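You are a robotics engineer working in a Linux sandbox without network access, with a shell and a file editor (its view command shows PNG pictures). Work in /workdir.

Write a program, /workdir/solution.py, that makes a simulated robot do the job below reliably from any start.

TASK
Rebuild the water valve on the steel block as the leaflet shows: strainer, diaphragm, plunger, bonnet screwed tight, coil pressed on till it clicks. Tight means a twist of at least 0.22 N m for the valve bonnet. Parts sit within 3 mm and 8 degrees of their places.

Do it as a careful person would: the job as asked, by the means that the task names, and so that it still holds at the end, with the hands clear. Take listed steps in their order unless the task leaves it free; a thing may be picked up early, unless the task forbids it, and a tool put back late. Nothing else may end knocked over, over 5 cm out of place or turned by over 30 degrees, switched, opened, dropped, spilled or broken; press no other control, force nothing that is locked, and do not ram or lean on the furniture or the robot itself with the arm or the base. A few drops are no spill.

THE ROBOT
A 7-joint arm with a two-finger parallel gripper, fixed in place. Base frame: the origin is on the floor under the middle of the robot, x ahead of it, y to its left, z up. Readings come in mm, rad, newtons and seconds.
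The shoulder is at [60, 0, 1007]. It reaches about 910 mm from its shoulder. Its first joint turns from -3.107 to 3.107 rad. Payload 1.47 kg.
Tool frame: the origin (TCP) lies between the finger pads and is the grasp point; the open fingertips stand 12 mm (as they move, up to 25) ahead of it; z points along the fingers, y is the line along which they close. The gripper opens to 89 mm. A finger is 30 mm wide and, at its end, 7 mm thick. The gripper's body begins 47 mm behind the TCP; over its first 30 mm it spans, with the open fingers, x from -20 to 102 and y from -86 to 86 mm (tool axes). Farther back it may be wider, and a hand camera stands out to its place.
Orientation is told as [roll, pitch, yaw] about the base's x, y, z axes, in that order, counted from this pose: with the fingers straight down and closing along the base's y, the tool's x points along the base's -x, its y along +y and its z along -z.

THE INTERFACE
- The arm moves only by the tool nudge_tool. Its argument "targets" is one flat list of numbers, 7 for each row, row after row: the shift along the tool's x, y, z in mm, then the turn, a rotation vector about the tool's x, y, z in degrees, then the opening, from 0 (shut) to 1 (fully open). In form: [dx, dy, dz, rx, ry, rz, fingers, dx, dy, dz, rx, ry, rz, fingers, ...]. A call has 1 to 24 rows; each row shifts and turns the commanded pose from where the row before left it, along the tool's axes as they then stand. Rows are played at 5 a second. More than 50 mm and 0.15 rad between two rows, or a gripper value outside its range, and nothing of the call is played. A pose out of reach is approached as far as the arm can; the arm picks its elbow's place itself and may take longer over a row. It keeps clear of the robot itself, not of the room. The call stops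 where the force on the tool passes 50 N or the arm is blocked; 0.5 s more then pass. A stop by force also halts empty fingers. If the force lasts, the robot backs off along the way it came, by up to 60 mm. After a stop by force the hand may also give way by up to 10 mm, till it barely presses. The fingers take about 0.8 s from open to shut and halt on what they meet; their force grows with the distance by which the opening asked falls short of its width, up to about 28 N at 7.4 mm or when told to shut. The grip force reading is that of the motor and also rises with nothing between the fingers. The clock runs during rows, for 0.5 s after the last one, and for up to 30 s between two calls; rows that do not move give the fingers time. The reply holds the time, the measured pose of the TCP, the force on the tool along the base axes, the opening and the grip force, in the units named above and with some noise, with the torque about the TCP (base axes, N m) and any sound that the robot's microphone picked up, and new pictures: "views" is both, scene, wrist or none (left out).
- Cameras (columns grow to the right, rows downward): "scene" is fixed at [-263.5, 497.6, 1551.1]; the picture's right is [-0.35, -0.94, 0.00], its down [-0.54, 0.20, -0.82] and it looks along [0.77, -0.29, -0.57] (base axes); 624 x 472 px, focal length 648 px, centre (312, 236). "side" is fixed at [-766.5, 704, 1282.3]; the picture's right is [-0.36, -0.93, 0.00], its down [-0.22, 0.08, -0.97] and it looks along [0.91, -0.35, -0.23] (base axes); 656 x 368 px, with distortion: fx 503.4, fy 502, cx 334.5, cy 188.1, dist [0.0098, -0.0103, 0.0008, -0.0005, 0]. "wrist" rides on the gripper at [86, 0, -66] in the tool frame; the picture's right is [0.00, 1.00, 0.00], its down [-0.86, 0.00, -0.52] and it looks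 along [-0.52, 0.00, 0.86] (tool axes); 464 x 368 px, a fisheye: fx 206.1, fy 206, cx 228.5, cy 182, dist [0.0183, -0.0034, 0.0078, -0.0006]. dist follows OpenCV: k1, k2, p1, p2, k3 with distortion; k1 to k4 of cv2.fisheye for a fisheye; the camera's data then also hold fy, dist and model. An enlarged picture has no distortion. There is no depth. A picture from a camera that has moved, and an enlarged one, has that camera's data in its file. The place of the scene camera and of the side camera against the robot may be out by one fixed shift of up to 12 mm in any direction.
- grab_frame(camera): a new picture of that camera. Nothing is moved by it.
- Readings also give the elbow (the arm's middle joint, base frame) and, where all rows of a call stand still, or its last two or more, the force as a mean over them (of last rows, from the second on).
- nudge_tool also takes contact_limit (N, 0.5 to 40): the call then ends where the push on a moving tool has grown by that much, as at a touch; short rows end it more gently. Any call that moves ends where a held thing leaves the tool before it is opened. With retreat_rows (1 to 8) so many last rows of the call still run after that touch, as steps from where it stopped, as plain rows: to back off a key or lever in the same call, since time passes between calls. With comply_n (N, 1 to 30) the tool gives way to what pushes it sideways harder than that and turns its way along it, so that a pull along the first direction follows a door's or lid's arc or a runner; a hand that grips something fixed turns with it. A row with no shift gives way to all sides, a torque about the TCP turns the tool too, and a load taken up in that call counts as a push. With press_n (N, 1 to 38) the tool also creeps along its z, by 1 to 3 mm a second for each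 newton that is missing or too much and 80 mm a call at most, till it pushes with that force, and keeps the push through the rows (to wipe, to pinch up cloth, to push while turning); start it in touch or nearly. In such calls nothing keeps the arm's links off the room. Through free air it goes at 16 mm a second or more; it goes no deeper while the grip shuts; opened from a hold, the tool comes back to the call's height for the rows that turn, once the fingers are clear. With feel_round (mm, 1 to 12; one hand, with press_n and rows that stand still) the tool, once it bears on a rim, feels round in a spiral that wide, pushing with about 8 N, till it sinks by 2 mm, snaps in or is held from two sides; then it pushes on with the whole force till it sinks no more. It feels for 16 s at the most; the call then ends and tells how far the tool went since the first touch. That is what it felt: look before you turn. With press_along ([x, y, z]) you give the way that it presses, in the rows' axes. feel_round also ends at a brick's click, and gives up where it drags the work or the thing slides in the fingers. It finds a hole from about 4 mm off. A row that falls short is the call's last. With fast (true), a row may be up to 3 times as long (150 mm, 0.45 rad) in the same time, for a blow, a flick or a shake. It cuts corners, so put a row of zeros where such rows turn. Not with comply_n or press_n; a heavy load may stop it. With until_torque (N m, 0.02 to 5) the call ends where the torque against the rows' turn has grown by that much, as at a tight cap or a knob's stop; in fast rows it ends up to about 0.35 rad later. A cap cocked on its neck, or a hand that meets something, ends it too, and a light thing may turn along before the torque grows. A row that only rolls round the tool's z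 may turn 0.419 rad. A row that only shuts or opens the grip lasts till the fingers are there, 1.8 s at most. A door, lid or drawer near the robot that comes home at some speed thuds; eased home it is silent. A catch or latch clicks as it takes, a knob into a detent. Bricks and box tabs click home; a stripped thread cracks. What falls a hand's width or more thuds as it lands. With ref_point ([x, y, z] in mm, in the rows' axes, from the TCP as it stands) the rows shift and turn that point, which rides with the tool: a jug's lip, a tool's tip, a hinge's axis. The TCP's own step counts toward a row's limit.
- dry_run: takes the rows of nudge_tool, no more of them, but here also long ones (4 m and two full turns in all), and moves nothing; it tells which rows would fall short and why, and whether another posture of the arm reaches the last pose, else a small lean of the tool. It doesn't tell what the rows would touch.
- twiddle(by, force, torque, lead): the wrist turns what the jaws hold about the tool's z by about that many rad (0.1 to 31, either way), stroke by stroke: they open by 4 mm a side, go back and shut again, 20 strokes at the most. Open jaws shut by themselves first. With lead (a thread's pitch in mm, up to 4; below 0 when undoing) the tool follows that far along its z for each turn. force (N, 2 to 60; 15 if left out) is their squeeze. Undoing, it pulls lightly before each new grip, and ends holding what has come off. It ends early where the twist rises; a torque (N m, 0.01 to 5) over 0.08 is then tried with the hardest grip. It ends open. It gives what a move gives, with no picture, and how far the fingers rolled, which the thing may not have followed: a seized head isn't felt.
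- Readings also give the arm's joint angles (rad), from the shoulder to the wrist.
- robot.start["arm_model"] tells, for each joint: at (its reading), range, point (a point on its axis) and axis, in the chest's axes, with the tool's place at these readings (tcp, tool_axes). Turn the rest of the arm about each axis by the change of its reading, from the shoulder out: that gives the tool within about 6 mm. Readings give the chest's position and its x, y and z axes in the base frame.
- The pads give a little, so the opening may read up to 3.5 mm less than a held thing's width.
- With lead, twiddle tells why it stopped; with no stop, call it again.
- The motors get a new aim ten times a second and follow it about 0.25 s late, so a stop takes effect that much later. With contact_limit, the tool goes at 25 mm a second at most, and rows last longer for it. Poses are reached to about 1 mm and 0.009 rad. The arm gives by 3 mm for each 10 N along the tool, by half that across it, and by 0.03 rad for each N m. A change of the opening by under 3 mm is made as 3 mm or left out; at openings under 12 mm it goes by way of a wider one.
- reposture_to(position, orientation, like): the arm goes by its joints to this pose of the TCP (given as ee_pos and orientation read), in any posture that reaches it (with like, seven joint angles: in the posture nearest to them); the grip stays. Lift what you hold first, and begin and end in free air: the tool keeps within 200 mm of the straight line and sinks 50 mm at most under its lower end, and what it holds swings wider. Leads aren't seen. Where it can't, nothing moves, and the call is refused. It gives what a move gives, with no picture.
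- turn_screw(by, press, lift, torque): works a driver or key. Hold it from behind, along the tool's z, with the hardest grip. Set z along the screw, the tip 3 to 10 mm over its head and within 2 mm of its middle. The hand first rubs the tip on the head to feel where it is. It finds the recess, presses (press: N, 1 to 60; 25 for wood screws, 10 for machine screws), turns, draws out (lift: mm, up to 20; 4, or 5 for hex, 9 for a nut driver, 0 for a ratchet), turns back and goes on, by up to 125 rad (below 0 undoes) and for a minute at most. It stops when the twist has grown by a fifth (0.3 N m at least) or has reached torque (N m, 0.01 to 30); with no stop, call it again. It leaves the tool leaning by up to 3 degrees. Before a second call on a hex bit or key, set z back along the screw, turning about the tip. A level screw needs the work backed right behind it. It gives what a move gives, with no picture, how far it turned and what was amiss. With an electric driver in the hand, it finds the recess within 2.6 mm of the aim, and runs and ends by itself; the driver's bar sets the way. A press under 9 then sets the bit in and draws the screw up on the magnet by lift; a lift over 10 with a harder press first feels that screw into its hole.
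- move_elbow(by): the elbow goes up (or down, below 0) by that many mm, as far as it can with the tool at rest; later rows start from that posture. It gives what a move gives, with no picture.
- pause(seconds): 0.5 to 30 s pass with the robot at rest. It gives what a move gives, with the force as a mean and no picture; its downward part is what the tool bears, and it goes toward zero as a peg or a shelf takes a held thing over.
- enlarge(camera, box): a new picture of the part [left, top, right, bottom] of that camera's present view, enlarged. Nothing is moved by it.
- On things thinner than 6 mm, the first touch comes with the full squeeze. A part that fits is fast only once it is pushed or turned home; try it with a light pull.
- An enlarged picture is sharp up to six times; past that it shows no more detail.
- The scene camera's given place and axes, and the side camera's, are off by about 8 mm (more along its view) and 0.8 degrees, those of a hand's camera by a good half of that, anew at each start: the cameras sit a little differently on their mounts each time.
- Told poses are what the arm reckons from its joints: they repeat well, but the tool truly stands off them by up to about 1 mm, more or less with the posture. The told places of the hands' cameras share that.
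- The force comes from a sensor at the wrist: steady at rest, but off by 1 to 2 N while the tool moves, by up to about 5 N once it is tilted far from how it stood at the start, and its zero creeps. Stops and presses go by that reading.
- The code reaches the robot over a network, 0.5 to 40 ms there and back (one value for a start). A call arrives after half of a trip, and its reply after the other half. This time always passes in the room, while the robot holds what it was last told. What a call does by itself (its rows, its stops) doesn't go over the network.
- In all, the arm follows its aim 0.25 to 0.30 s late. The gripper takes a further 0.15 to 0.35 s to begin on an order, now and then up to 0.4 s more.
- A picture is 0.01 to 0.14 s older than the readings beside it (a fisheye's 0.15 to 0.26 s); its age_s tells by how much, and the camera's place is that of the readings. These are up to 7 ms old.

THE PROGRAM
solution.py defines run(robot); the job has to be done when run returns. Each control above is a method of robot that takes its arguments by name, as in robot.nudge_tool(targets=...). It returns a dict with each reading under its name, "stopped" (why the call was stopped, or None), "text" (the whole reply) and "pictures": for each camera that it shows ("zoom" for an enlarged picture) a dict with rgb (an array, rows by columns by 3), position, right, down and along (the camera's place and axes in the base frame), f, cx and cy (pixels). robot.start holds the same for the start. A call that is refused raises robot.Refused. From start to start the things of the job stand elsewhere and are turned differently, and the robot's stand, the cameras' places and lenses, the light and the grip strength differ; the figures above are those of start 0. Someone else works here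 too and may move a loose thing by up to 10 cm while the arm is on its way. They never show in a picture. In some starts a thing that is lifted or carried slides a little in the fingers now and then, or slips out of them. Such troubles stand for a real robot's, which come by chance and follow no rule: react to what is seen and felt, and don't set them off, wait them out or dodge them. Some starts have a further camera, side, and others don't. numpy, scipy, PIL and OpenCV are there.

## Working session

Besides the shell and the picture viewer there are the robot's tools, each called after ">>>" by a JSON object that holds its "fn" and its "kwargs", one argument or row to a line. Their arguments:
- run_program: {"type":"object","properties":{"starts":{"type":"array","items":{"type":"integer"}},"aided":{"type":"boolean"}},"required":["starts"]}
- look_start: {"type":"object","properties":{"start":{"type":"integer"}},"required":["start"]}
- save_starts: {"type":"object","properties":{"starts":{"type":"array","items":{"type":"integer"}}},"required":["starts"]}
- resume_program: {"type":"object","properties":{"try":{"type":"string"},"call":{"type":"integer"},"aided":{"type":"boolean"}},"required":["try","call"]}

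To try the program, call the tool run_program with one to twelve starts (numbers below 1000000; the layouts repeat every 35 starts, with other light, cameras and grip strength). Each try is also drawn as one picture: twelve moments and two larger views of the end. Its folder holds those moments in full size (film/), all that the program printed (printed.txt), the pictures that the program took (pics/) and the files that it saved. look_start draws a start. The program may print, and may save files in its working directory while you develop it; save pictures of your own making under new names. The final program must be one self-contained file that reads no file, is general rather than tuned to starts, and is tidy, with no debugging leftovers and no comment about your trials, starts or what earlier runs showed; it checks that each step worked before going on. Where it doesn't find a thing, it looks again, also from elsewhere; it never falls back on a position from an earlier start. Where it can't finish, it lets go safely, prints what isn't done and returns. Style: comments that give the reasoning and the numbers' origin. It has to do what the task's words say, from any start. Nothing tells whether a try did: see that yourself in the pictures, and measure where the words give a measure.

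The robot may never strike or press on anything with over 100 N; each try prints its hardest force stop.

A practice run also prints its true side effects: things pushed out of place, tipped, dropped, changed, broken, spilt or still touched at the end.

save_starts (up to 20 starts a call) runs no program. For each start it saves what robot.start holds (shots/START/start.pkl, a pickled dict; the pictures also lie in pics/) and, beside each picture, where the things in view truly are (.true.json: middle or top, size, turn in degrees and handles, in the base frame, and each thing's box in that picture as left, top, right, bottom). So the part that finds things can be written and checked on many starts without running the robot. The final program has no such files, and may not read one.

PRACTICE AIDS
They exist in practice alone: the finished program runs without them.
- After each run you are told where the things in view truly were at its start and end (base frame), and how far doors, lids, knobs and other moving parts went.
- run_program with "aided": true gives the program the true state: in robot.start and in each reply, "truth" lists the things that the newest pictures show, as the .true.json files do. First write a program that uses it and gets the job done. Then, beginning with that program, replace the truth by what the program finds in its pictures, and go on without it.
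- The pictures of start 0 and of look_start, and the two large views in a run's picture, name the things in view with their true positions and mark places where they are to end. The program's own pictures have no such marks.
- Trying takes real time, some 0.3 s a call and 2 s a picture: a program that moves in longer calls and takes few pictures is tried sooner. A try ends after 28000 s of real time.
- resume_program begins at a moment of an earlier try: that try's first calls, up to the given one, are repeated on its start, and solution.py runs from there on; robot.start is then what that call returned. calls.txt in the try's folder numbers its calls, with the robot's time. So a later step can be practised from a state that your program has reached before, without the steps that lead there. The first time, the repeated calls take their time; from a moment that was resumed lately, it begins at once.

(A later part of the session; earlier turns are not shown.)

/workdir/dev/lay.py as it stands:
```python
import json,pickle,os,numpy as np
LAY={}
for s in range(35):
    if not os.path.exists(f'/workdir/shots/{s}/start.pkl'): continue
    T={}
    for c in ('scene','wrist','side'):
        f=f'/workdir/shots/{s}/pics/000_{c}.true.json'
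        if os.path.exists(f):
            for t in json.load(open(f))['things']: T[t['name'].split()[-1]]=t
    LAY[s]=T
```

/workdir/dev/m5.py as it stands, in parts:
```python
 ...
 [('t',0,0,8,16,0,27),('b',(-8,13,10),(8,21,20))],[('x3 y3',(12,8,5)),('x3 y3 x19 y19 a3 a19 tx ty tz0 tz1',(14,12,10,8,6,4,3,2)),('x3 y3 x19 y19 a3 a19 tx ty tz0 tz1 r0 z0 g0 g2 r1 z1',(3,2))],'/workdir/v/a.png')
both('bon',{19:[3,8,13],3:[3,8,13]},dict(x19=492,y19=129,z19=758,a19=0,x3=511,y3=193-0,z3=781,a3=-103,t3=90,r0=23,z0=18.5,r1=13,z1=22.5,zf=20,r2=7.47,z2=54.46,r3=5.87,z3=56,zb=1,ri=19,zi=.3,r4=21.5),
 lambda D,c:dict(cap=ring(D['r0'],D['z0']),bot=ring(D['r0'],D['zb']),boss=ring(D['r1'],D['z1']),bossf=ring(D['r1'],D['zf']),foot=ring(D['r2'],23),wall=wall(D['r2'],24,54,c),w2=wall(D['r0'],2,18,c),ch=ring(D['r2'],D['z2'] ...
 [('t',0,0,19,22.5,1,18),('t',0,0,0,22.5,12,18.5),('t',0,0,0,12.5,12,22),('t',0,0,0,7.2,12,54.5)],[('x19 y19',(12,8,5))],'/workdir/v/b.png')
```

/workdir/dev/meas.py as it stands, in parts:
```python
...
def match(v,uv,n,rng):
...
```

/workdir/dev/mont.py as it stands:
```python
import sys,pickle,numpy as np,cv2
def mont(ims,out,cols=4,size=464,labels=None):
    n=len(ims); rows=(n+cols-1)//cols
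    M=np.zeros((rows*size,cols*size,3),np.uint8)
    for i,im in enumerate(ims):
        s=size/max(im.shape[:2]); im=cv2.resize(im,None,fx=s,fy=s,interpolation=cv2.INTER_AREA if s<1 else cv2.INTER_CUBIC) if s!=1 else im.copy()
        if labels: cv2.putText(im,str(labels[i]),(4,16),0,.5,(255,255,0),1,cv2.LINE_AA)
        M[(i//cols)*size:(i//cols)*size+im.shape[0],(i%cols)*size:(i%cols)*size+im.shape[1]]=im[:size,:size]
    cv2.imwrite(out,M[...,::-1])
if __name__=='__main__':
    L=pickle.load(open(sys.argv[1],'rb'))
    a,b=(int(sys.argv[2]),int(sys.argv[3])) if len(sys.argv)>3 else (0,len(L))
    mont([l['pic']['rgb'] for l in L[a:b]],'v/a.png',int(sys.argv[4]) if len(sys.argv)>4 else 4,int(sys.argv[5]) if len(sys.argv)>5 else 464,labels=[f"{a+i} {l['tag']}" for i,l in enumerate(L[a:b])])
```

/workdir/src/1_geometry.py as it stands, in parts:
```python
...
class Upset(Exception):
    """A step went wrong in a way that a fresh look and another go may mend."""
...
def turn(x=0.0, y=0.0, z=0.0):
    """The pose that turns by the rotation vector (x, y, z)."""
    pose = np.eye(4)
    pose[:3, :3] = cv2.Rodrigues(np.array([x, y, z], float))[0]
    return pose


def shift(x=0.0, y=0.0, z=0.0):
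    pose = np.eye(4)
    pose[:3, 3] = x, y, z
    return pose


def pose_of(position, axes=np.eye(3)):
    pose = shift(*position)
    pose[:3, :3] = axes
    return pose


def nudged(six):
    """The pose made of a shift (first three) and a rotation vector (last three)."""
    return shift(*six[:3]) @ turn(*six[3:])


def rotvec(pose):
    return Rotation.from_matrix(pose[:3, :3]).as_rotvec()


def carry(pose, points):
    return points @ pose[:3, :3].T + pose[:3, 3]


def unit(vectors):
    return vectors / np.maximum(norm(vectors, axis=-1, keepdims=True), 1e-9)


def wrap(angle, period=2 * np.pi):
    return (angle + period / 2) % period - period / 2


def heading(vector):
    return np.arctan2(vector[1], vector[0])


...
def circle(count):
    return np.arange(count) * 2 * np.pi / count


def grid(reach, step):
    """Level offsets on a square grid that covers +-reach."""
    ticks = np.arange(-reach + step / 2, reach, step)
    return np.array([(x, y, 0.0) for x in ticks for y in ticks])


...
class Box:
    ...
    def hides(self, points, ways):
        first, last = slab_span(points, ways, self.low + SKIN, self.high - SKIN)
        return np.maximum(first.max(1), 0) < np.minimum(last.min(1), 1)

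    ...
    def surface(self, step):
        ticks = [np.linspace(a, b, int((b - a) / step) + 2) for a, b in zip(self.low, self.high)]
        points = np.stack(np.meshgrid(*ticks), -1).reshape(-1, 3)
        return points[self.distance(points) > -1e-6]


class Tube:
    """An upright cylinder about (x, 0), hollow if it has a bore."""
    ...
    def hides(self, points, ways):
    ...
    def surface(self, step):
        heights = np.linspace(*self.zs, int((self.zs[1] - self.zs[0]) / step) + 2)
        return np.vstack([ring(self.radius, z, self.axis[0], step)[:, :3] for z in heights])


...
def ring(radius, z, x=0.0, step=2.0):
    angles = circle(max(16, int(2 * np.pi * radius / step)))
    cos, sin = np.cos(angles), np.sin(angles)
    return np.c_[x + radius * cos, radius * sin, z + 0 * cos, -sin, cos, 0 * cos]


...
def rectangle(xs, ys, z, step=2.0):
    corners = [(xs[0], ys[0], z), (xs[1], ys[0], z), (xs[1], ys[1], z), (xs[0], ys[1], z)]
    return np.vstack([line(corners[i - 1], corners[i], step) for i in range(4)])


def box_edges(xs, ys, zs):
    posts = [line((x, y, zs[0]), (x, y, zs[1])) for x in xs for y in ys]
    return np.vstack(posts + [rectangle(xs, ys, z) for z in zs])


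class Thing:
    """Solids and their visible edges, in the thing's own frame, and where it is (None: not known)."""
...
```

View /workdir/v/a.png

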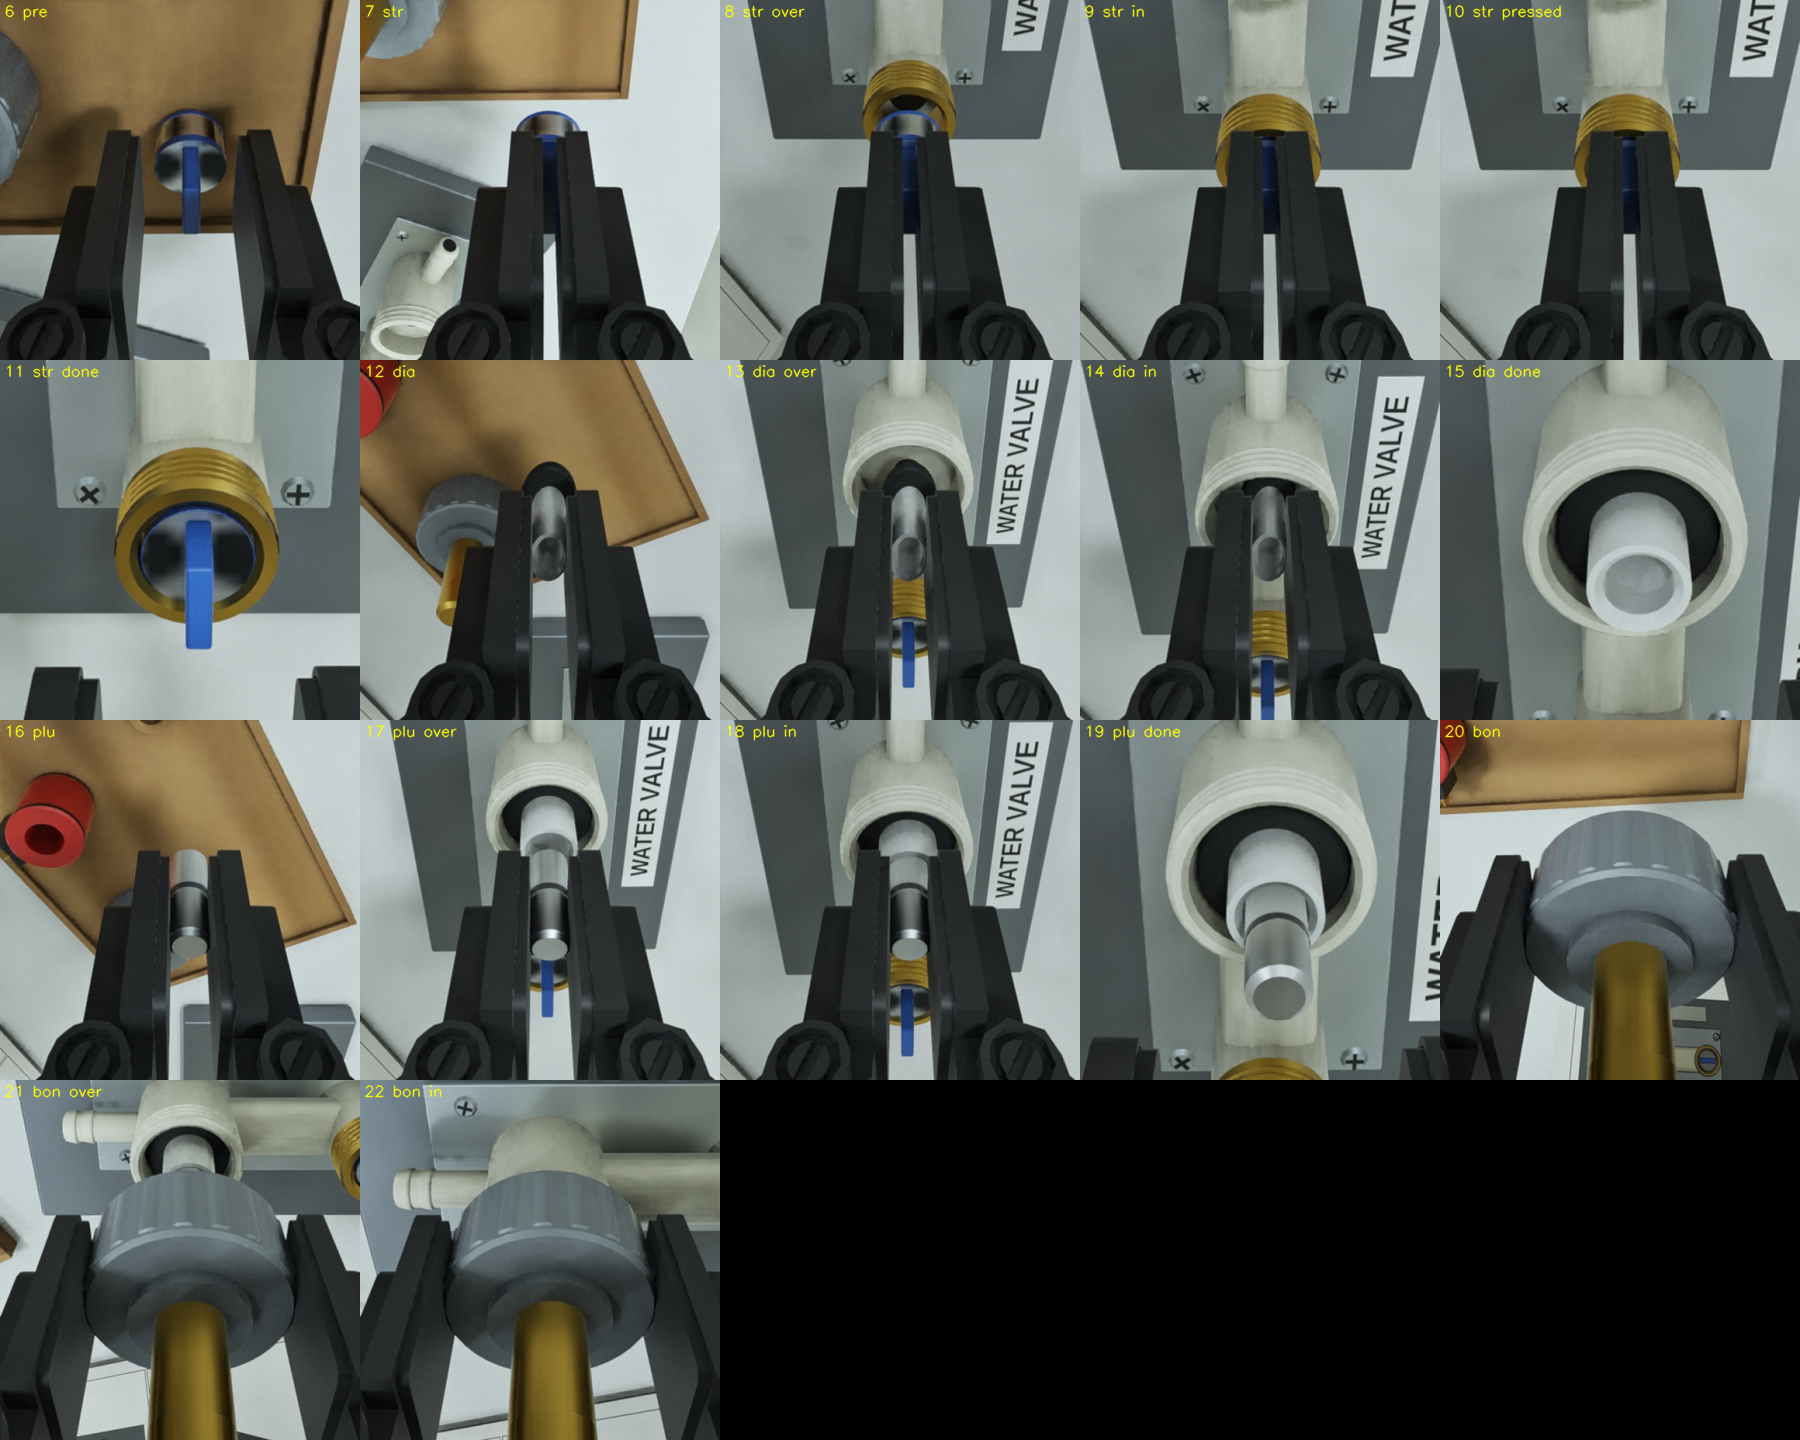

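```bash
cd /workdir/dev; sed -i 's/r3=5.87,z3=56,zb=1/r3=5.87,zt=56,zb=1/; s/top=ring(D\[.r3.\],D\[.z3.\]),inner/top=ring(D["r3"],D["zt"]),inner/; s/x3=511,y3=193-0,z3=781,a3=-103,t3=90/x3=484,y3=199,z3=781,a3=-13,t3=90/' m5.py
sed -i "s/\[('x19 y19',(12,8,5))\],'\/workdir\/v\/b.png')/[('x19 y19 x3 y3 a3',(24,18,12,8,5)),('x19 y19 x3 y3 a3 z3 t3 r0 z0 r1 z1 zf zb ri zi',(10,8,5,4,3,2))],'\/workdir\/v\/b.png')/" m5.py; python3 m5.py | tail -32 && cd .. && python3 -c "
import cv2,numpy as np; cv2.imwrite('v/a.png',np.vstack([cv2.imread('v/a.png'),cv2.imread('v/b.png')]))"
```

```text
   g0         n=141/144 med|r|=0.72 mean=0.22 g=25
   g2         n=117/133 med|r|=0.59 mean=-0.14 g=19
   term       n=178/233 med|r|=0.33 mean=-0.02 g=20
x3:428.50  y3:185.57  x19:406.60  y19:126.04  a3:-27.60  a19:-176.55  tx:8.89  ty:21.85  tz0:8.11  tz1:23.84  r0:16.04  z0:27.15  g0:25.16  g2:2.85  r1:8.03  z1:28.10
   top        n=264/288 med|r|=0.62 mean=0.11 g=35
   bore       n=273/288 med|r|=0.35 mean=0.00 g=45
   wall       n=72/81 med|r|=0.38 mean=-0.04 g=21
   g0         n=143/147 med|r|=0.46 mean=0.07 g=25
   g2         n=123/133 med|r|=0.71 mean=-0.09 g=18
   term       n=194/233 med|r|=0.56 mean=-0.09 g=20
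x19:491.68  y19:128.77  x3:484.63  y3:201.19  a3:-19.17
   cap        n=193/218 med|r|=1.31 mean=0.52 g=23
   bot        n=169/195 med|r|=1.79 mean=0.90 g=13
   boss       n=127/167 med|r|=1.40 mean=-0.06 g=10
   bossf      n=101/119 med|r|=0.91 mean=-0.06 g=10
   foot       n=110/111 med|r|=0.54 mean=-0.23 g=16
   wall       n=70/88 med|r|=0.90 mean=0.42 g=18
   w2         n=88/96 med|r|=1.95 mean=-0.91 g=18
   ch         n=193/249 med|r|=1.04 mean=0.24 g=29
   top        n=196/225 med|r|=0.82 mean=-0.09 g=25
   inner      n=77/96 med|r|=1.75 mean=-1.12 g=18
x19:491.68  y19:128.80  x3:485.07  y3:202.08  a3:-23.18  z3:779.95  t3:88.24  r0:22.99  z0:19.10  r1:13.04  z1:23.12  zf:20.15  zb:-0.08  ri:20.33  zi:0.38
   cap        n=181/219 med|r|=0.63 mean=0.18 g=21
   bot        n=155/195 med|r|=0.65 mean=0.09 g=12
   boss       n=126/169 med|r|=0.52 mean=-0.00 g=11
   bossf      n=95/126 med|r|=0.61 mean=0.10 g=13
   foot       n=107/111 med|r|=0.44 mean=-0.22 g=16
   wall       n=82/88 med|r|=0.76 mean=0.21 g=20
   w2         n=81/96 med|r|=0.89 mean=-0.15 g=14
   ch         n=203/249 med|r|=0.62 mean=0.22 g=23
   top        n=207/226 med|r|=0.64 mean=-0.09 g=23
   inner      n=43/96 med|r|=0.61 mean=-0.06 g=14
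```

View /workdir/v/a.png

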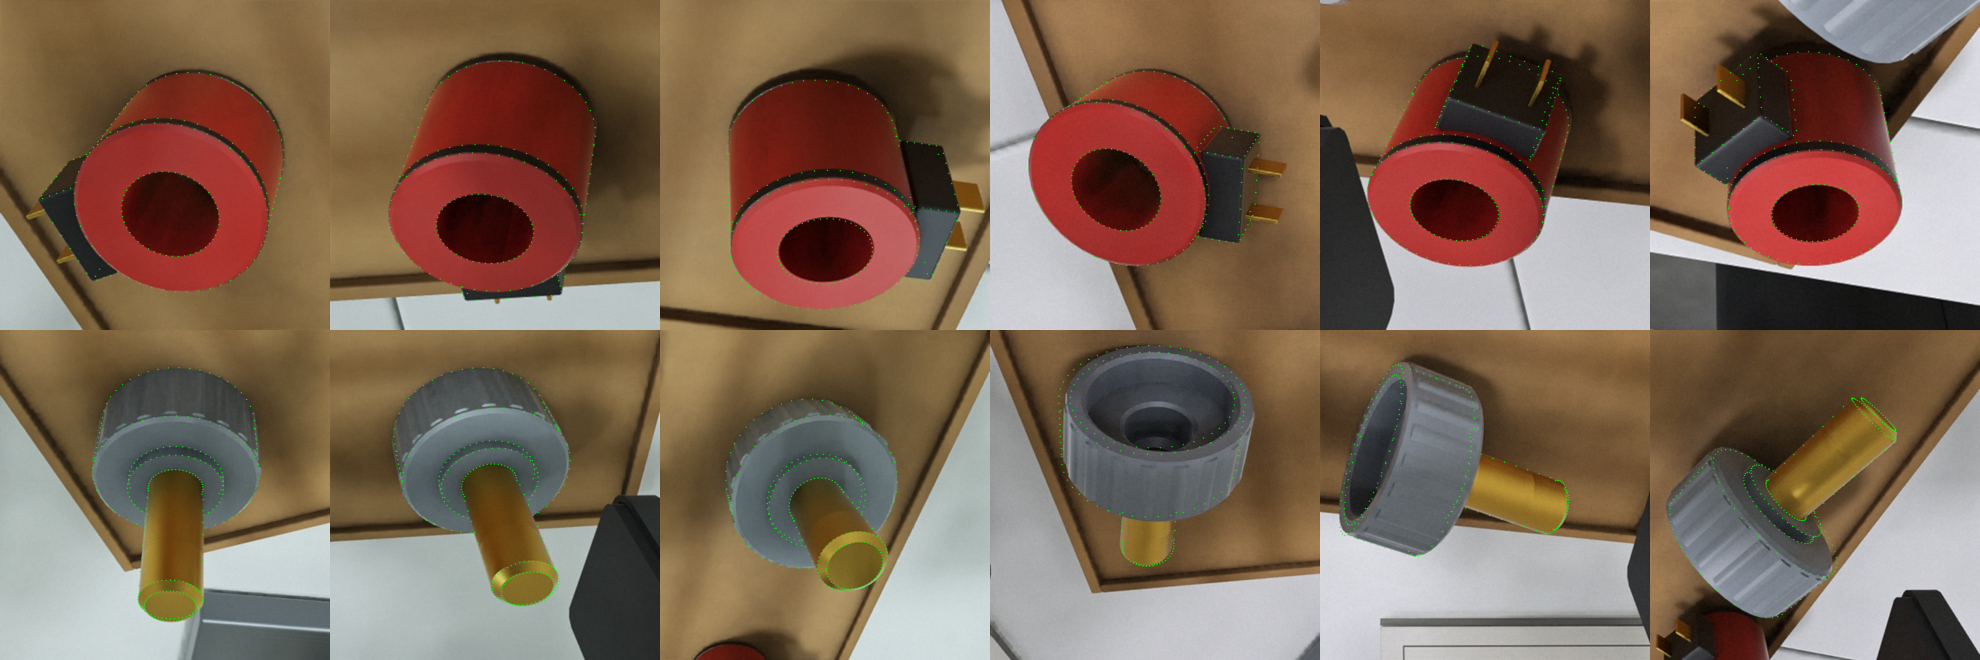

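```bash
cd /workdir/src; cat > 2_models.py <<'E'
# ---------------------------------------------------------------- the things
# Sizes are the parts' own, measured in close pictures to about 0.2 mm.

INLET_X, CHAMBER_X = -42.0, 20.0
BOARD_SIZE, BOARD_FLOOR, BOARD_RIM = (200.0, 140.0), 8.0, 14.0


def valve_body():
    """Origin under the middle of the steel block, x towards the outlet, the label at -y."""
    solids = [Box((-85, 85), (-55, 55), (0, 13)), Box((-56, 56), (-28, 28), (13, 15.7)),
              Box((INLET_X, CHAMBER_X), (-10, 10), (15, 36)), Box((CHAMBER_X, 66), (-6, 6), (24, 36)),
              Tube(18, (15, 44), x=CHAMBER_X), Tube(18, (44, 53), 14.3, CHAMBER_X),
              Tube(13, (15, 42), x=INLET_X), Tube(13, (42, 55), 9.5, INLET_X)]
    edges = [rectangle((-85, 85), (-55, 55), 12.8, 6), rectangle((-42, 42), (-48, -34), 14.2, 4),
             rectangle((-55.9, 55.9), (-27.9, 27.9), 15.7, 5),
             ring(18, 53.2, CHAMBER_X), ring(14.3, 52.7, CHAMBER_X), ring(3.9, 44, CHAMBER_X),
             ring(13, 56, INLET_X), ring(9.5, 54.75, INLET_X), ring(5.9, 42.1, INLET_X)]
    return Thing("valve body", solids, edges)


def parts_board():
    xs, ys = [(-side / 2, side / 2) for side in BOARD_SIZE]
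    rims = [Box((x, x - 4 * np.sign(x)), ys, (0, BOARD_RIM)) for x in xs]
    rims += [Box(xs, (y, y - 4 * np.sign(y)), (0, BOARD_RIM)) for y in ys]
    return Thing("board", [Box(xs, ys, (0, BOARD_FLOOR))] + rims)


class Part(Thing):
    """A valve part. Its origin is the middle of its base and z is its axis.

    seat     its origin in the body's frame when it is home
    mouth    the height in that frame at which its base can first meet the valve
    repeat   the turn about z after which it looks the same (0: round)
    grip     upright: (width held, fingertips' height over the base, place on the pads along tool x)
    across   on its side: (width held, height along the axis of the pads' lowest corner)
    tips     how far its axis may be tipped when it lies loose, besides upright
    """

    def __init__(self, name, solids, edges, walls, seat, mouth, repeat, grip, across, tips, colour=None):
        super().__init__(name, solids, edges, walls)
        self.seat, self.mouth, self.repeat, self.colour = shift(*seat), mouth, repeat, colour
        self.grip, self.across, self.tips = grip, across, tips
        self.skin = np.vstack([solid.surface(4.0) for solid in solids])
        self.height = self.skin[:, 2].max()
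        self.size = norm(self.skin - self.height / 2 * UP, axis=1).max()

    def middle(self, pose=None):
        return carry(self.pose if pose is None else pose, self.height / 2 * UP)


def valve_parts():
    """In the leaflet's order. Tab along the body, terminal away from the label: both are yaw 0."""
    tab = (-7.4, 7.4), (-1.95, 1.95), (12.9, 26.4)
    terminal = (-8.9, 8.9), (13, 21.9), (8.1, 23.8)
    strainer = Part(
        "strainer", [Tube(9.1, (0, 12.9)), Box(*tab)],
        [ring(9.1, z) for z in (1.15, 2.8, 10.7, 12.9)] + [box_edges(*tab)], [(9.1, 1, 12.9)],
        seat=(INLET_X, 0, 42), mouth=56, repeat=np.pi, grip=(3.9, 16.5, 5), across=(18.2, 30), tips=(90,),
        colour="blue")
    diaphragm = Part(
        "diaphragm", [Tube(14, (0, 3.2)), Tube(8, (3, 12.5)), Tube(8, (12.5, 19.5), 5.6)],
        [ring(14, 3), ring(8, 4.1), ring(8, 20.1), ring(5.55, 18.9)], [(8, 4.1, 20)],
        seat=(CHAMBER_X, 0, 44), mouth=54, repeat=0, grip=(16, 12.5, 4), across=(16, 36), tips=(110, 180),
        colour="black")
    plunger = Part(
        "plunger", [Tube(5, (0, 26.8)), Tube(3.8, (26, 28))],
        [ring(5, z, step=1.5) for z in (0.8, 12.8, 14.4, 26.8)] + [ring(3.8, 28, step=1.5)], [(5, 1, 26.8)],
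        seat=(CHAMBER_X, 0, 57), mouth=64, repeat=0, grip=(10, 13, 5), across=(10, 38), tips=(90,))
    bonnet = Part(
        "bonnet", [Tube(22.7, (0, 19), 19), Tube(22.7, (12, 19)), Tube(13, (19, 23)), Tube(7.5, (23, 54.5)),
                   Tube(5.9, (54, 56))],
        [ring(23, 0.3), ring(23, 19.1), ring(13, 23.1), ring(13, 20.1), ring(7.5, 23.1), ring(7.5, 54.5),
         ring(5.9, 56)], [(23, 0.5, 19), (7.5, 23, 54.5)],
        seat=(CHAMBER_X, 0, 51), mouth=86, repeat=0, grip=(46, 8, 0), across=(15, 56), tips=(90, 113))
    coil = Part(
        "coil", [Tube(16, (0, 27.2), 8), Box(*terminal)],
        [ring(16, z) for z in (2.85, 25.15, 27.15)] + [ring(8, 28), ring(8, 0), box_edges(*terminal)],
        [(16, 1, 27)],
        seat=(CHAMBER_X, 0, 67.8), mouth=100, repeat=2 * np.pi, grip=(32, 9, 0), across=(32, 34), tips=(90, 180),
        colour="red")
    return [strainer, diaphragm, plunger, bonnet, coil]


FULL_OPENING = 88.7
PAD_HALF = 15.0
CAMERA_AT = np.array([86.0, 0.0, -66.0])


def fingertip(opening):
    """How far the tips stand ahead of the TCP: 55 mm links carry them, 12 mm open and 25 mm shut."""
    return np.sqrt(55 ** 2 - (opening / 2 - 8.9) ** 2) - 30


def finger_boxes(opening):
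    """Each finger's pad, its backing, and the link that rises outward from it."""
    boxes, tip = [], fingertip(opening)
    for side in -1, 1:
        for half, inner, outer, front, back in ((PAD_HALF, 0, 7, 0, 40), (8, 7, 13.5, 9, 50),
                                                (14, 0, 22, 40, 75), (6, 20, 36, 48, 95), (6, 36, 51, 57, 100)):
            ys = side * (opening / 2 + inner), side * (opening / 2 + outer)
            boxes.append(Box((-half, half), ys, (tip - back, tip - front)))
    return boxes


# The gripper's body and flange, the box on its back, the camera and the camera's strut.
HAND_BOXES = [Box((-26, 26), (-52, 52), (-85, -47)), Box((-38, 38), (-53, 53), (-200, -85)),
              Box((-56, -30), (-17, 17), (-120, -83)), Box((74, 108), (-13, 13), (-99, -66)),
              Box((38, 76), (-7, 7), (-128, -90))]
HAND_SKIN = np.vstack([box.surface(22.0) for box in HAND_BOXES])


def hand_skin(opening):
    return np.vstack([HAND_SKIN] + [box.surface(7.0 if i % 5 < 2 else 14.0)
                                    for i, box in enumerate(finger_boxes(opening))])


E
cat > 3_vision.py <<'E'
# ---------------------------------------------------------------- pictures

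EDGE_BINS = 8


class View:
    """A picture with its camera.

    mend is the hand camera's mounting error, shared by all its views and filled in by the
    calibration; fingers are what stood in the way when the picture was taken.
    """

    def __init__(self, picture, mend=np.eye(4), fingers=None):
        self.rgb, self.mend, self.fingers = picture["rgb"], mend, [fingers] if fingers else []
        u, _, vt = np.linalg.svd(np.array([picture["right"], picture["down"], picture["along"]], float).T)
        self.told = pose_of(picture["position"], u @ vt)
        self.focal = np.array([picture["f"], picture.get("fy", picture["f"])])
        self.centre = np.array([picture["cx"], picture["cy"]]) - 0.5  # told from the pixel's corner
        self.fisheye = np.array(picture["dist"]) if picture.get("model") == "fisheye" else None
        self.size = np.array(self.rgb.shape[1::-1])
        smooth = cv2.GaussianBlur(self.rgb.astype(np.float32), (0, 0), 0.8)
        self.slopes = [cv2.Sobel(smooth, -1, dx, 1 - dx, scale=1 / 8) for dx in (1, 0)]
        self.steepness = np.sqrt((self.slopes[0] ** 2 + self.slopes[1] ** 2).sum(2))
        self.grain = max(float(np.percentile(self.steepness, 35)), 0.6)  # most of a picture is blank

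    @property
    def camera(self):
        return self.told @ self.mend

    @property
    def eye(self):
        return self.camera[:3, 3]

    def bend(self, angle):
        return 1 + np.polyval(np.r_[self.fisheye[::-1], 0], angle ** 2)

    def project(self, points, camera=None):
        seen = carry(inv(self.camera if camera is None else camera), points)
        if self.fisheye is None:
            return seen[..., :2] / np.maximum(seen[..., 2:], 1.0) * self.focal + self.centre
        aside = norm(seen[..., :2], axis=-1, keepdims=True) + 1e-9
        angle = np.arctan2(aside, seen[..., 2:])
        return seen[..., :2] / aside * angle * self.bend(angle) * self.focal + self.centre

    def rays(self, pixels):
        flat = (np.asarray(pixels, float) - self.centre) / self.focal
        aside = norm(flat, axis=-1, keepdims=True) + 1e-9
        angle = np.arctan(aside) if self.fisheye is None else aside / self.bend(aside / self.bend(aside))
        return np.concatenate([flat / aside * np.sin(angle), np.cos(angle)], -1) @ self.camera[:3, :3].T

    def on_level(self, pixels, height):
        rays = self.rays(pixels)
        return self.eye + rays * (height - self.eye[2]) / np.minimum(rays[..., 2:], -0.05)

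    def inside(self, pixels, margin=3):
        return ((pixels >= margin) & (pixels < self.size - 1 - margin)).all(-1)

    def scale(self, point):
        """Pixels to the mm around a point."""
        pixels = self.project(np.array([point, point + self.camera[:3, 0]]))
        return norm(pixels[1] - pixels[0])

    def traced(self, thing, pose, others=()):
        """A thing's visible edge points (own frame), their pixels, and the edges' normals there."""
        edges = thing.outline(pose, self.eye, [*others, *self.fingers])
        pixels = self.project(carry(pose, edges[:, :3]))
        along = unit(self.project(carry(pose, edges[:, :3] + 0.1 * edges[:, 3:])) - pixels)
        return edges[:, :3], pixels, along[:, ::-1] * (1, -1)

    def slope(self, pixels, ways):
        """The colour's steepness at rows of pixels, each row along its own way."""
        pixels = pixels.astype(np.float32)
        gx, gy = [cv2.remap(s, pixels, None, cv2.INTER_CUBIC) for s in self.slopes]
        return norm(gx * ways[:, None, :1] + gy * ways[:, None, 1:], axis=2)

    def edge_maps(self, slack):
        """For each of EDGE_BINS directions: how well an edge of it shows within slack pixels, 0 to 1.

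        Part of the mean over all directions is taken off, or clutter would match everything.
        """
        strength = np.minimum(self.steepness / (8 * self.grain), 1) * (self.steepness > 2.5 * self.grain)
        kernel = cv2.getStructuringElement(cv2.MORPH_ELLIPSE, (2 * int(slack) + 1,) * 2)
        maps = []
        for angle in circle(EDGE_BINS) / 2:
            share = norm(self.slopes[0] * np.cos(angle) + self.slopes[1] * np.sin(angle), axis=2)
            share /= self.steepness + 1e-6
            maps.append(cv2.dilate((strength * share ** 8).astype(np.float32), kernel))
        maps = np.array([cv2.GaussianBlur(m, (0, 0), 0.3 + slack / 3) for m in maps])
        return maps - 0.5 * maps.mean(0)

    def colour(self, name):
        """Where the picture has this colour, once its bright greys (the table) are made white."""
        rgb = cv2.GaussianBlur(self.rgb.astype(np.float32), (0, 0), 0.7) + 4
        light = rgb.mean(2)
        greys = (np.ptp(rgb, axis=2) < 0.3 * light) & (light > 30)
        bright = greys & (light >= np.percentile(light[greys], 70)) if greys.any() else light > 0
        r, g, b = np.moveaxis(rgb / np.median(rgb[bright], axis=0), 2, 0)
        return {"wood": (b < 0.68 * r) & (g > 0.5 * r) & (g < 0.88 * r) & (b < 0.9 * g) & (r > 0.2),
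                "red": (g < 0.48 * r) & (b < 0.52 * r) & (r > 0.2),
                "blue": (r < 0.55 * b) & (g < 0.85 * b) & (b > 0.25),
                "black": np.maximum(np.maximum(r, g), b) < 0.33,
                "white": np.minimum(np.minimum(r, g), b) > 0.6}[name]


def search(view, thing, stances, cells, reach, step, others=()):
    """Tries a thing at every grid point within reach of each cell, in each stance.

    Returns (score, pose) for the best try of each cell, the best first. What shows of the
    thing is worked out once a cell, as it hardly changes within one.
    """
    if not len(cells):
        return []
    maps = view.edge_maps(max(1.0, 0.6 * step * view.scale(np.mean(cells, axis=0))))
    offsets, found = grid(reach, step), []
    for cell in cells:
        tries = []
        for stance in stances:
            pose = shift(*cell) @ stance
            points, _, normals = view.traced(thing, pose, others)
            if len(points) < 20:
                continue
            some = np.linspace(0, len(points) - 1, min(len(points), 90)).astype(int)
            bins = np.round(np.arctan2(normals[some, 1], normals[some, 0]) * EDGE_BINS / np.pi).astype(int)
            pixels = view.project(carry(pose, points[some]) + offsets[:, None])
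            u, v = np.moveaxis(np.clip(np.round(pixels), 0, view.size - 1).astype(int), 2, 0)
            scores = (maps[bins % EDGE_BINS, v, u] * view.inside(pixels)).mean(1)
            tries.append((scores.max(), shift(*offsets[scores.argmax()]) @ pose))
        found += sorted(tries, key=lambda entry: -entry[0])[:1]
    return sorted(found, key=lambda entry: -entry[0])


class Match:
    """The picture's edges that lie nearest to a thing's, within reach pixels."""

    def __init__(self, view, thing, pose, reach, others=()):
        points, pixels, normals = view.traced(thing, pose, others)
        shown = view.inside(pixels)
        self.view, self.shown = view, int(shown.sum())
        self.points, self.pixels, self.normals = points[shown], pixels[shown], normals[shown]
        if not self.shown:
            return
        steps = np.arange(-np.ceil(reach) - 0.5, np.ceil(reach) + 0.6, 0.5)
        probes = self.pixels[:, None] + self.normals[:, None] * steps[:, None]
        across, along = view.slope(probes, self.normals), view.slope(probes, self.normals[:, ::-1] * (1, -1))
        here = across[:, 1:-1]
        peaks = (here > across[:, :-2]) & (here >= across[:, 2:])
        peaks &= (here > 2.5 * view.grain) & (here > 1.8 * along[:, 1:-1])
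        worth = peaks * np.sqrt(here) * np.exp(-(steps[1:-1] / reach) ** 2)
        rows, best = np.arange(self.shown), worth.argmax(1) + 1
        before, top, after = (across[rows, best + k] for k in (-1, 0, 1))
        offsets = steps[best] + 0.25 * (before - after) / np.minimum(before - 2 * top + after, -1e-6)
        hit = worth.max(1) > 0
        self.pixels = (self.pixels + self.normals * offsets[:, None])[hit]
        self.points, self.normals = self.points[hit], self.normals[hit]

    def misses(self, pose, camera_change=np.eye(4)):
        pixels = self.view.project(carry(pose, self.points), self.view.camera @ camera_change)
        return ((pixels - self.pixels) * self.normals).sum(1)


def adjust(misses, doubt, start, noise):
    """Robust least squares for a few unknowns, each expected within its doubt of zero."""
    values = np.array(start, float)
    for _ in range(4):
        now = misses(values)
        slopes = np.array([misses(values + 1e-3 * d) - now for d in np.diag(doubt)]).T * 1e3
        # Neighbouring edge samples err together, so four of them count as one.
        weights = 0.25 / (noise ** 2 + now ** 2)
        normal = slopes.T @ (slopes * weights[:, None]) + np.eye(len(values))
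        values -= doubt * np.linalg.solve(normal, slopes.T @ (weights * now) + values / doubt)
    return values


def fit(views, thing, guess, doubt, reach, others=(), about=None):
    """Fits a thing's edges, which lie within reach mm of the guess.

    doubt tells how far the guess may be out along and round the axes of the frame `about`
    (the thing's own if left out). Returns the pose and the share of its edges that show there.
    """
    about = guess if about is None else about
    doubt, inner = np.maximum(doubt, 1e-4), inv(about) @ guess
    scales = [view.scale(guess[:3, 3]) for view in views]

    def posed(six):
        return about @ nudged(six) @ inner

    six = np.zeros(6)
    for mm in *np.geomspace(reach, 0.35, 5), 0.35:
        reaches = [max(1.5, mm * scale) for scale in scales]
        matches = [Match(view, thing, posed(six), px, others) for view, px in zip(views, reaches)]
        if sum(len(match.points) for match in matches) < 12:
            return guess, 0.0
        six = adjust(lambda v: np.concatenate([m.misses(posed(v)) for m in matches]), doubt, six,
                     max(0.5, np.mean(reaches) / 3))
    near = sum((np.abs(m.misses(posed(six))) < max(0.8, 0.2 * scale)).sum() for m, scale in zip(matches, scales))
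    return posed(six), near / max(sum(match.shown for match in matches), 30)


def find_board(view, height=None):
    """The board's pose from its wooden outline, or None. Its known size tells its height if that is not given."""
    wood = cv2.morphologyEx(view.colour("wood").astype(np.uint8), cv2.MORPH_OPEN, np.ones((2, 2)))
    wood = cv2.morphologyEx(wood, cv2.MORPH_CLOSE, np.ones((3, 3)))
    best, least = None, 0.15
    for contour in cv2.findContours(wood, cv2.RETR_EXTERNAL, cv2.CHAIN_APPROX_NONE)[0]:
        pixels = contour[:, 0].astype(float)
        if cv2.contourArea(contour) < 600 or not view.inside(pixels, 1).all():
            continue
        level = view.eye[2] - 500 if height is None else height + BOARD_RIM - 3
        outline = view.on_level(pixels, level)[:, :2].astype(np.float32)
        middle, sides, angle = cv2.minAreaRect(outline)
        ratios = np.sort(sides)[::-1] / BOARD_SIZE
        top = np.r_[middle, level]
        if height is None:
            top, ratios = view.eye + (top - view.eye) / ratios.mean(), ratios / ratios.mean()
        # A wrong shape, ragged corners and a hollow outline all count against a patch.
        area = sides[0] * sides[1]
        fault = np.abs(ratios - 1).max() + 0.6 * (1 - cv2.contourArea(cv2.convexHull(outline)) / area)
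        fault += 0.2 * (1 - cv2.contourArea(outline) / area)
        if fault < least:
            yaw = (angle + 90 * (sides[0] < sides[1])) * DEG
            best, least = shift(*top - (BOARD_RIM - 3) * UP) @ turn(z=yaw), fault
    return best


def stereo_points(first, second):
    """Corners that show in two views, placed where their rays meet."""
    a, b = (cv2.cvtColor(view.rgb, cv2.COLOR_RGB2GRAY) for view in (first, second))
    here = cv2.goodFeaturesToTrack(a, 1200, 0.01, 3)
    if here is None:
        return np.zeros((0, 3))
    there = cv2.calcOpticalFlowPyrLK(a, b, here, None, winSize=(11, 11), maxLevel=3)[0]
    back = cv2.calcOpticalFlowPyrLK(b, a, there, None, winSize=(11, 11), maxLevel=3)[0]
    steady = norm(back - here, axis=2)[:, 0] < 0.3
    u, v = first.rays(here[steady, 0]), second.rays(there[steady, 0])
    base, square = second.eye - first.eye, np.cross(u, v)
    depth = (np.cross(base, v) * square).sum(1) / np.maximum((square ** 2).sum(1), 1e-9)
    points = first.eye + u * depth[:, None]
    meet = norm(second.project(points) - there[steady, 0], axis=1) < 0.7
    free = ~np.any([f.hides(points, view.eye) for view in (first, second) for f in view.fingers], axis=0)
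    return points[meet & free & (depth > 80) & (depth < 800)]


def leaning_sheet(points, table):
    """The leaflet as a thick slab behind the plane that most of the raised corners share, or None."""
    random, best = np.random.default_rng(0), np.zeros(len(points), bool)
    for _ in range(300 * (len(points) >= 25)):
        a, b, c = points[random.choice(len(points), 3, replace=False)]
        normal = unit(np.cross(b - a, c - a))
        near = np.abs((points - a) @ normal) < 5
        if 0.15 < abs(normal[2]) < 0.8 and near.sum() > best.sum():
            best = near
    if best.sum() < 25:
        return None
    middle = points[best].mean(0)
    normal = np.linalg.svd(points[best] - middle, full_matrices=False)[2][2]
    normal *= np.sign(normal[2])
    level = unit(np.cross(UP, normal))
    slope = np.cross(normal, level)
    pose = pose_of(middle - slope * (middle[2] - table) / slope[2], np.c_[level, slope, normal])
    along = carry(inv(pose), points[best])[:, 0]
    along = along[np.abs(along - np.median(along)) < 400]
    # It is an A3 sheet whose print ends some 15 mm from its edges; 130 mm behind it takes in its stand.
    spare = max(20, (420 - np.ptp(along)) / 2)
    return Thing("leaflet", [Box((along.min() - spare, along.max() + spare), (0, 305), (-130, 3))], pose=pose)


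E
cat > 4_arm.py <<'E'
# ---------------------------------------------------------------- the arm

class Joints:
    """The arm's own model, to know beforehand where its joints and links would go."""

    def __init__(self, start):
        model = start["arm_model"]
        self.chest = pose_of(start["chest position"], np.array(start["chest axes"], float).T)
        self.at, self.limits = np.array(model["at"]), np.array(model["range"])
        self.points, self.axes = np.array(model["point"], float), unit(np.array(model["axis"], float))
        self.tool = pose_of(model["tcp"], np.array(model["tool_axes"], float).T)
        self.shoulder = carry(self.chest, self.points[0])
        self.span = norm(self.points[3] - self.points[1]) + norm(self.points[5] - self.points[3])

    def forward(self, angles):
        pose, points, axes = self.chest, [], []
        for point, axis, change in zip(self.points, self.axes, angles - self.at):
            points.append(carry(pose, point))
            axes.append(pose[:3, :3] @ axis)
            step = turn(*axis * change)
            step[:3, 3] = point - step[:3, :3] @ point
            pose = pose @ step
        return pose @ self.tool, np.array(points), np.array(axes)

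    def solve(self, angles, goal):
        """The angles and joint places that give this pose with the least change, or None.

        Straight, the arm is neither exact nor stiff, so the last 3 mm of its span stay unused.
        """
        for _ in range(25):
            tool, points, axes = self.forward(angles)
            # A turn counts as the way that it makes at 250 mm, the hand's length.
            error = np.r_[goal[:3, 3] - tool[:3, 3], 250 * cv2.Rodrigues(goal[:3, :3] @ tool[:3, :3].T)[0][:, 0]]
            if norm(error) < 1:
                return (angles, points) if norm(points[5] - points[1]) < self.span - 3 else None
            slopes = np.c_[np.cross(axes, tool[:3, 3] - points), 250 * axes].T
            change = slopes.T @ np.linalg.solve(slopes @ slopes.T + 25 * np.eye(6), error)
            angles = angles + change * min(1, 0.5 / np.abs(change).max())
        return None

    def allowed(self, angles):
        return (np.abs(angles - self.limits.mean(1)) < np.ptp(self.limits, axis=1) / 2 - 0.15).all()


def split(pose):
    """A tool pose as its yaw and the tilt (a rotation vector) that follows the yaw."""
    x, y, z, w = Rotation.from_matrix(pose[:3, :3] @ FINGERS_DOWN).as_quat()
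    yaw = 2 * np.arctan2(z, w)
    return yaw, rotvec(turn(z=-yaw) @ pose @ pose_of((0, 0, 0), FINGERS_DOWN))


def tool_pose(position, yaw, tilt=(0, 0, 0)):
    return shift(*position) @ turn(z=yaw) @ turn(*tilt) @ pose_of((0, 0, 0), FINGERS_DOWN)


def between(start, goal, step=35.0, swing=0.14, long_way=False):
    """Poses along the straight line to the goal, at most step mm and swing rad apart."""
    (yaw, tilt), (last_yaw, last_tilt) = split(start), split(goal)
    way, spin = goal[:3, 3] - start[:3, 3], wrap(last_yaw - yaw)
    spin -= 2 * np.pi * np.sign(spin) * long_way
    count = int(max(norm(way) / step, np.hypot(spin, 1.5 * norm(last_tilt - tilt)) / swing * 1.05)) + 1
    return [tool_pose(start[:3, 3] + t * way, yaw + t * spin, tilt + t * (last_tilt - tilt))
            for t in np.arange(1, count + 1) / count]


class Arm:
    """The robot's controls in terms of poses."""

    def __init__(self, robot):
        self.robot, self.joints = robot, Joints(robot.start)
        self.mend = np.eye(4)
        self.lens = View(robot.start["pictures"]["wrist"])
        self.read(robot.start)
        self.aim, self.opening = self.tool, min(self.width, FULL_OPENING)

    def read(self, reply):
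        axes = Rotation.from_euler("xyz", reply["orientation"]).as_matrix() @ FINGERS_DOWN
        self.tool, self.angles = pose_of(reply["ee_pos"], axes), np.array(reply["joint angles"])
        self.width, self.heard = reply["width"], str(reply.get("heard") or "")
        return reply["stopped"]

    def play(self, poses, **limits):
        """Goes through the poses. Returns why the arm stopped early, or None."""
        for first in range(0, len(poses), 24):
            rows = []
            for pose in poses[first:first + 24]:
                step, self.aim = inv(self.aim) @ pose, pose
                rows += [*step[:3, 3], *rotvec(step) / DEG, self.opening / FULL_OPENING]
            stopped = self.read(self.robot.nudge_tool(targets=[float(x) for x in rows], **limits))
            if stopped:
                self.aim = self.tool
                return stopped
        return None

    def move(self, poses):
        """A move through free air that ends at rest, so that readings and pictures agree."""
        stopped = self.play(poses + poses[-1:] * 2)
        if stopped:
            raise Upset(f"the move was stopped ({stopped})")
        # Rows count from the robot's own aim. Beyond its usual error, that aim is not where ours is.
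        gap = inv(self.aim) @ self.tool
        if norm(gap[:3, 3]) > 1.5 or norm(rotvec(gap)) > 0.012:
            self.aim = self.tool

    def feel(self, goal, force, step=2.0):
        """Creeps towards the goal till the push has grown by force. Returns whether it did."""
        stopped = self.play(between(self.aim, goal, step), contact_limit=force)
        if stopped and "as much as was asked" not in stopped:
            raise Upset(f"the move was stopped ({stopped})")
        return bool(stopped)

    def corrected(self, goal):
        """The aim that brings the tool, as it now stands off its aim, to the goal."""
        return shift(*self.aim[:3, 3] - self.tool[:3, 3]) @ goal

    def set_opening(self, opening):
        self.opening = float(np.clip(opening, 0, FULL_OPENING))
        self.play([self.aim])

    def view(self, picture):
        return View(picture, self.mend, Thing("fingers", finger_boxes(self.width) + HAND_BOXES[:1], pose=self.tool))

    def look(self):
        return self.view(self.robot.grab_frame(camera="wrist")["pictures"]["wrist"])

    def zoom(self, point, radius):
        """An enlarged picture of what lies within radius of the point."""
        camera = self.tool @ inv(pose_of(self.robot.start["ee_pos"], self.start_axes)) @ self.lens.told @ self.mend
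        middle = self.lens.project(np.asarray(point), camera)
        half = np.clip(self.lens.focal[0] * radius / norm(point - camera[:3, 3]), 24, 125)
        middle = np.clip(middle, half, self.lens.size - half)
        box = [int(x) for x in (*middle - half, *middle + half)]
        return self.view(self.robot.enlarge(camera="wrist", box=box)["pictures"]["zoom"])


E
python3 - <<'E'
import re
s=open('4_arm.py').read()
s=s.replace('''        self.lens = View(robot.start["pictures"]["wrist"])
        self.read(robot.start)
''','''        self.read(robot.start)
        self.lens = View(robot.start["pictures"]["wrist"])
        self.mount = inv(self.tool) @ self.lens.told
''').replace('''self.tool @ inv(pose_of(self.robot.start["ee_pos"], self.start_axes)) @ self.lens.told @ self.mend''','self.tool @ self.mount @ self.mend')
open('4_arm.py','w').write(s)
E
cd /workdir; cat > dev/lib.py <<'E'
import glob,sys,pickle,time,os
sys.path.insert(0,'/workdir/dev')
exec(''.join(open(f).read() for f in sorted(glob.glob('/workdir/src/[1-9]_*.py'))))
from mont import mont
from lay import LAY
np.set_printoptions(precision=2,suppress=True,linewidth=160)
def overlay(view,things,k=2):
    im=cv2.resize(view.rgb,None,fx=k,fy=k,interpolation=cv2.INTER_CUBIC)
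    for t,p,*o in things:
        for u in view.traced(t,p,*o)[1]:
            if abs(u).max()<3000: cv2.circle(im,tuple(int(x) for x in ((u+.5)*k-.5)*8),9,(0,255,0),-1,cv2.LINE_AA,3)
    return im
E
python3 - <<'E'
exec(open('/workdir/dev/lib.py').read())
for s in LAY:
    d=pickle.load(open(f'shots/{s}/start.pkl','rb')); out=f'{s:2d} {LAY[s].get("board",{}).get("centre")} '
    for c,p in d['pictures'].items():
        b=find_board(View(p)); out+=f' {c}: '+('None' if b is None else f'{b[:3,3].round()} {heading(b[:3,0])/DEG:.0f}')
    print(out)
E
```

```text
 0 [495.0, 130.0, 757.0]  scene: [467. 138. 765.] 0 wrist: [498. 129. 751.] 180 side: None
 1 [487.0, 110.0, 757.0]  scene: None wrist: [493. 108. 746.] 171 side: [467. 114. 754.] 172
 2 None  scene: [622.  59. 763.] 88 wrist: None side: [627.  45. 780.] 89
 3 [488.0, 226.0, 757.0]  scene: [513. 217. 766.] 171 wrist: [485. 222. 745.] 170 side: [457. 256. 785.] 170
 4 None  scene: [408. 337. 789.] 174 wrist: [445. 310. 755.] 176 side: [425. 363. 772.] 176
 5 None  scene: [483. 291. 781.] 180 wrist: [507. 286. 738.] 179 side: [452. 287. 780.] 180
 6 [493.0, 128.0, 757.0]  scene: [477. 131. 749.] 179 wrist: [498. 126. 747.] 179 side: [465. 137. 759.] 178
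 7 [441.0, 209.0, 757.0]  scene: [450. 216. 779.] 179 wrist: [443. 211. 749.] 179 side: [383. 247. 774.] 179
 8 [446.0, 258.0, 757.0]  scene: [455. 256. 766.] 14 wrist: [447. 245. 746.] 14 side: None
 9 None  scene: [527. 285. 808.] 140 wrist: [524. 303. 751.] 140 side: [522. 262. 760.] 142
10 [504.0, 240.0, 757.0]  scene: [490. 252. 766.] 175 wrist: [502. 240. 744.] 176 side: [434. 271. 759.] 175
11 None  scene: [516. 178. 753.] 180 wrist: None side: [474. 199. 770.] 0
12 [445.0, 280.0, 757.0]  scene: [432. 300. 760.] 1 wrist: [453. 280. 735.] 180 side: None
13 [439.0, 269.0, 757.0]  scene: [435. 289. 766.] 178 wrist: [447. 276. 750.] 178 side: [376. 316. 771.] 178
14 [445.0, 280.0, 757.0]  scene: [426. 278. 757.] 0 wrist: [450. 281. 736.] 0 side: [407. 294. 762.] 0
15 [413.0, 316.0, 757.0]  scene: None wrist: [408. 312. 759.] 14 side: [327. 354. 783.] 14
16 [432.0, 178.0, 757.0]  scene: [421. 194. 777.] 180 wrist: [436. 176. 743.] 179 side: None
17 [395.0, 280.0, 757.0]  scene: [383. 242. 773.] 0 wrist: [398. 287. 754.] 1 side: [339. 297. 761.] 0
18 [400.0, 304.0, 757.0]  scene: [419. 315. 762.] 6 wrist: [399. 305. 748.] 5 side: [373. 348. 774.] 5
19 [445.0, 154.0, 757.0]  scene: [439. 143. 760.] 3 wrist: [443. 159. 770.] 3 side: [419. 190. 765.] 4
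21 [498.0, 177.0, 757.0]  scene: [497. 176. 757.] 172 wrist: [503. 179. 744.] 172 side: [448. 185. 765.] 171
22 [440.0, 144.0, 757.0]  scene: None wrist: [437. 146. 756.] 180 side: [399. 167. 773.] 179
23 [396.0, 290.0, 757.0]  scene: [401. 306. 746.] 178 wrist: [397. 296. 744.] 179 side: [354. 338. 773.] 179
24 [441.0, 193.0, 757.0]  scene: None wrist: [445. 195. 744.] 4 side: [351. 234. 770.] 5
25 [366.0, 342.0, 757.0]  scene: [367. 321. 749.] 84 wrist: [375. 344. 747.] 84 side: None
26 [490.0, 221.0, 757.0]  scene: [504. 225. 766.] 174 wrist: [479. 231. 761.] 175 side: [448. 224. 764.] 174
27 [445.0, 230.0, 757.0]  scene: [460. 233. 763.] 180 wrist: [456. 233. 735.] 1 side: None
28 [487.0, 277.0, 757.0]  scene: [480. 279. 773.] 2 wrist: [483. 278. 750.] 2 side: [438. 335. 771.] 3
29 None  scene: [463. 240. 750.] 172 wrist: [485. 212. 751.] 172 side: [489. 217. 754.] 172
30 [501.0, 211.0, 757.0]  scene: None wrist: [496. 216. 756.] 1 side: [400. 262. 796.] 1
31 [499.0, 150.0, 757.0]  scene: None wrist: [497. 150. 740.] 90 side: None
32 [449.0, 188.0, 757.0]  scene: [457. 205. 762.] 1 wrist: [458. 190. 748.] 1 side: [415. 200. 773.] 180
33 [398.0, 262.0, 757.0]  scene: None wrist: [399. 264. 750.] 13 side: None
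34 None  scene: [493. 183. 737.] 3 wrist: [497. 168. 762.] 3 side: [454. 199. 760.] 3
```

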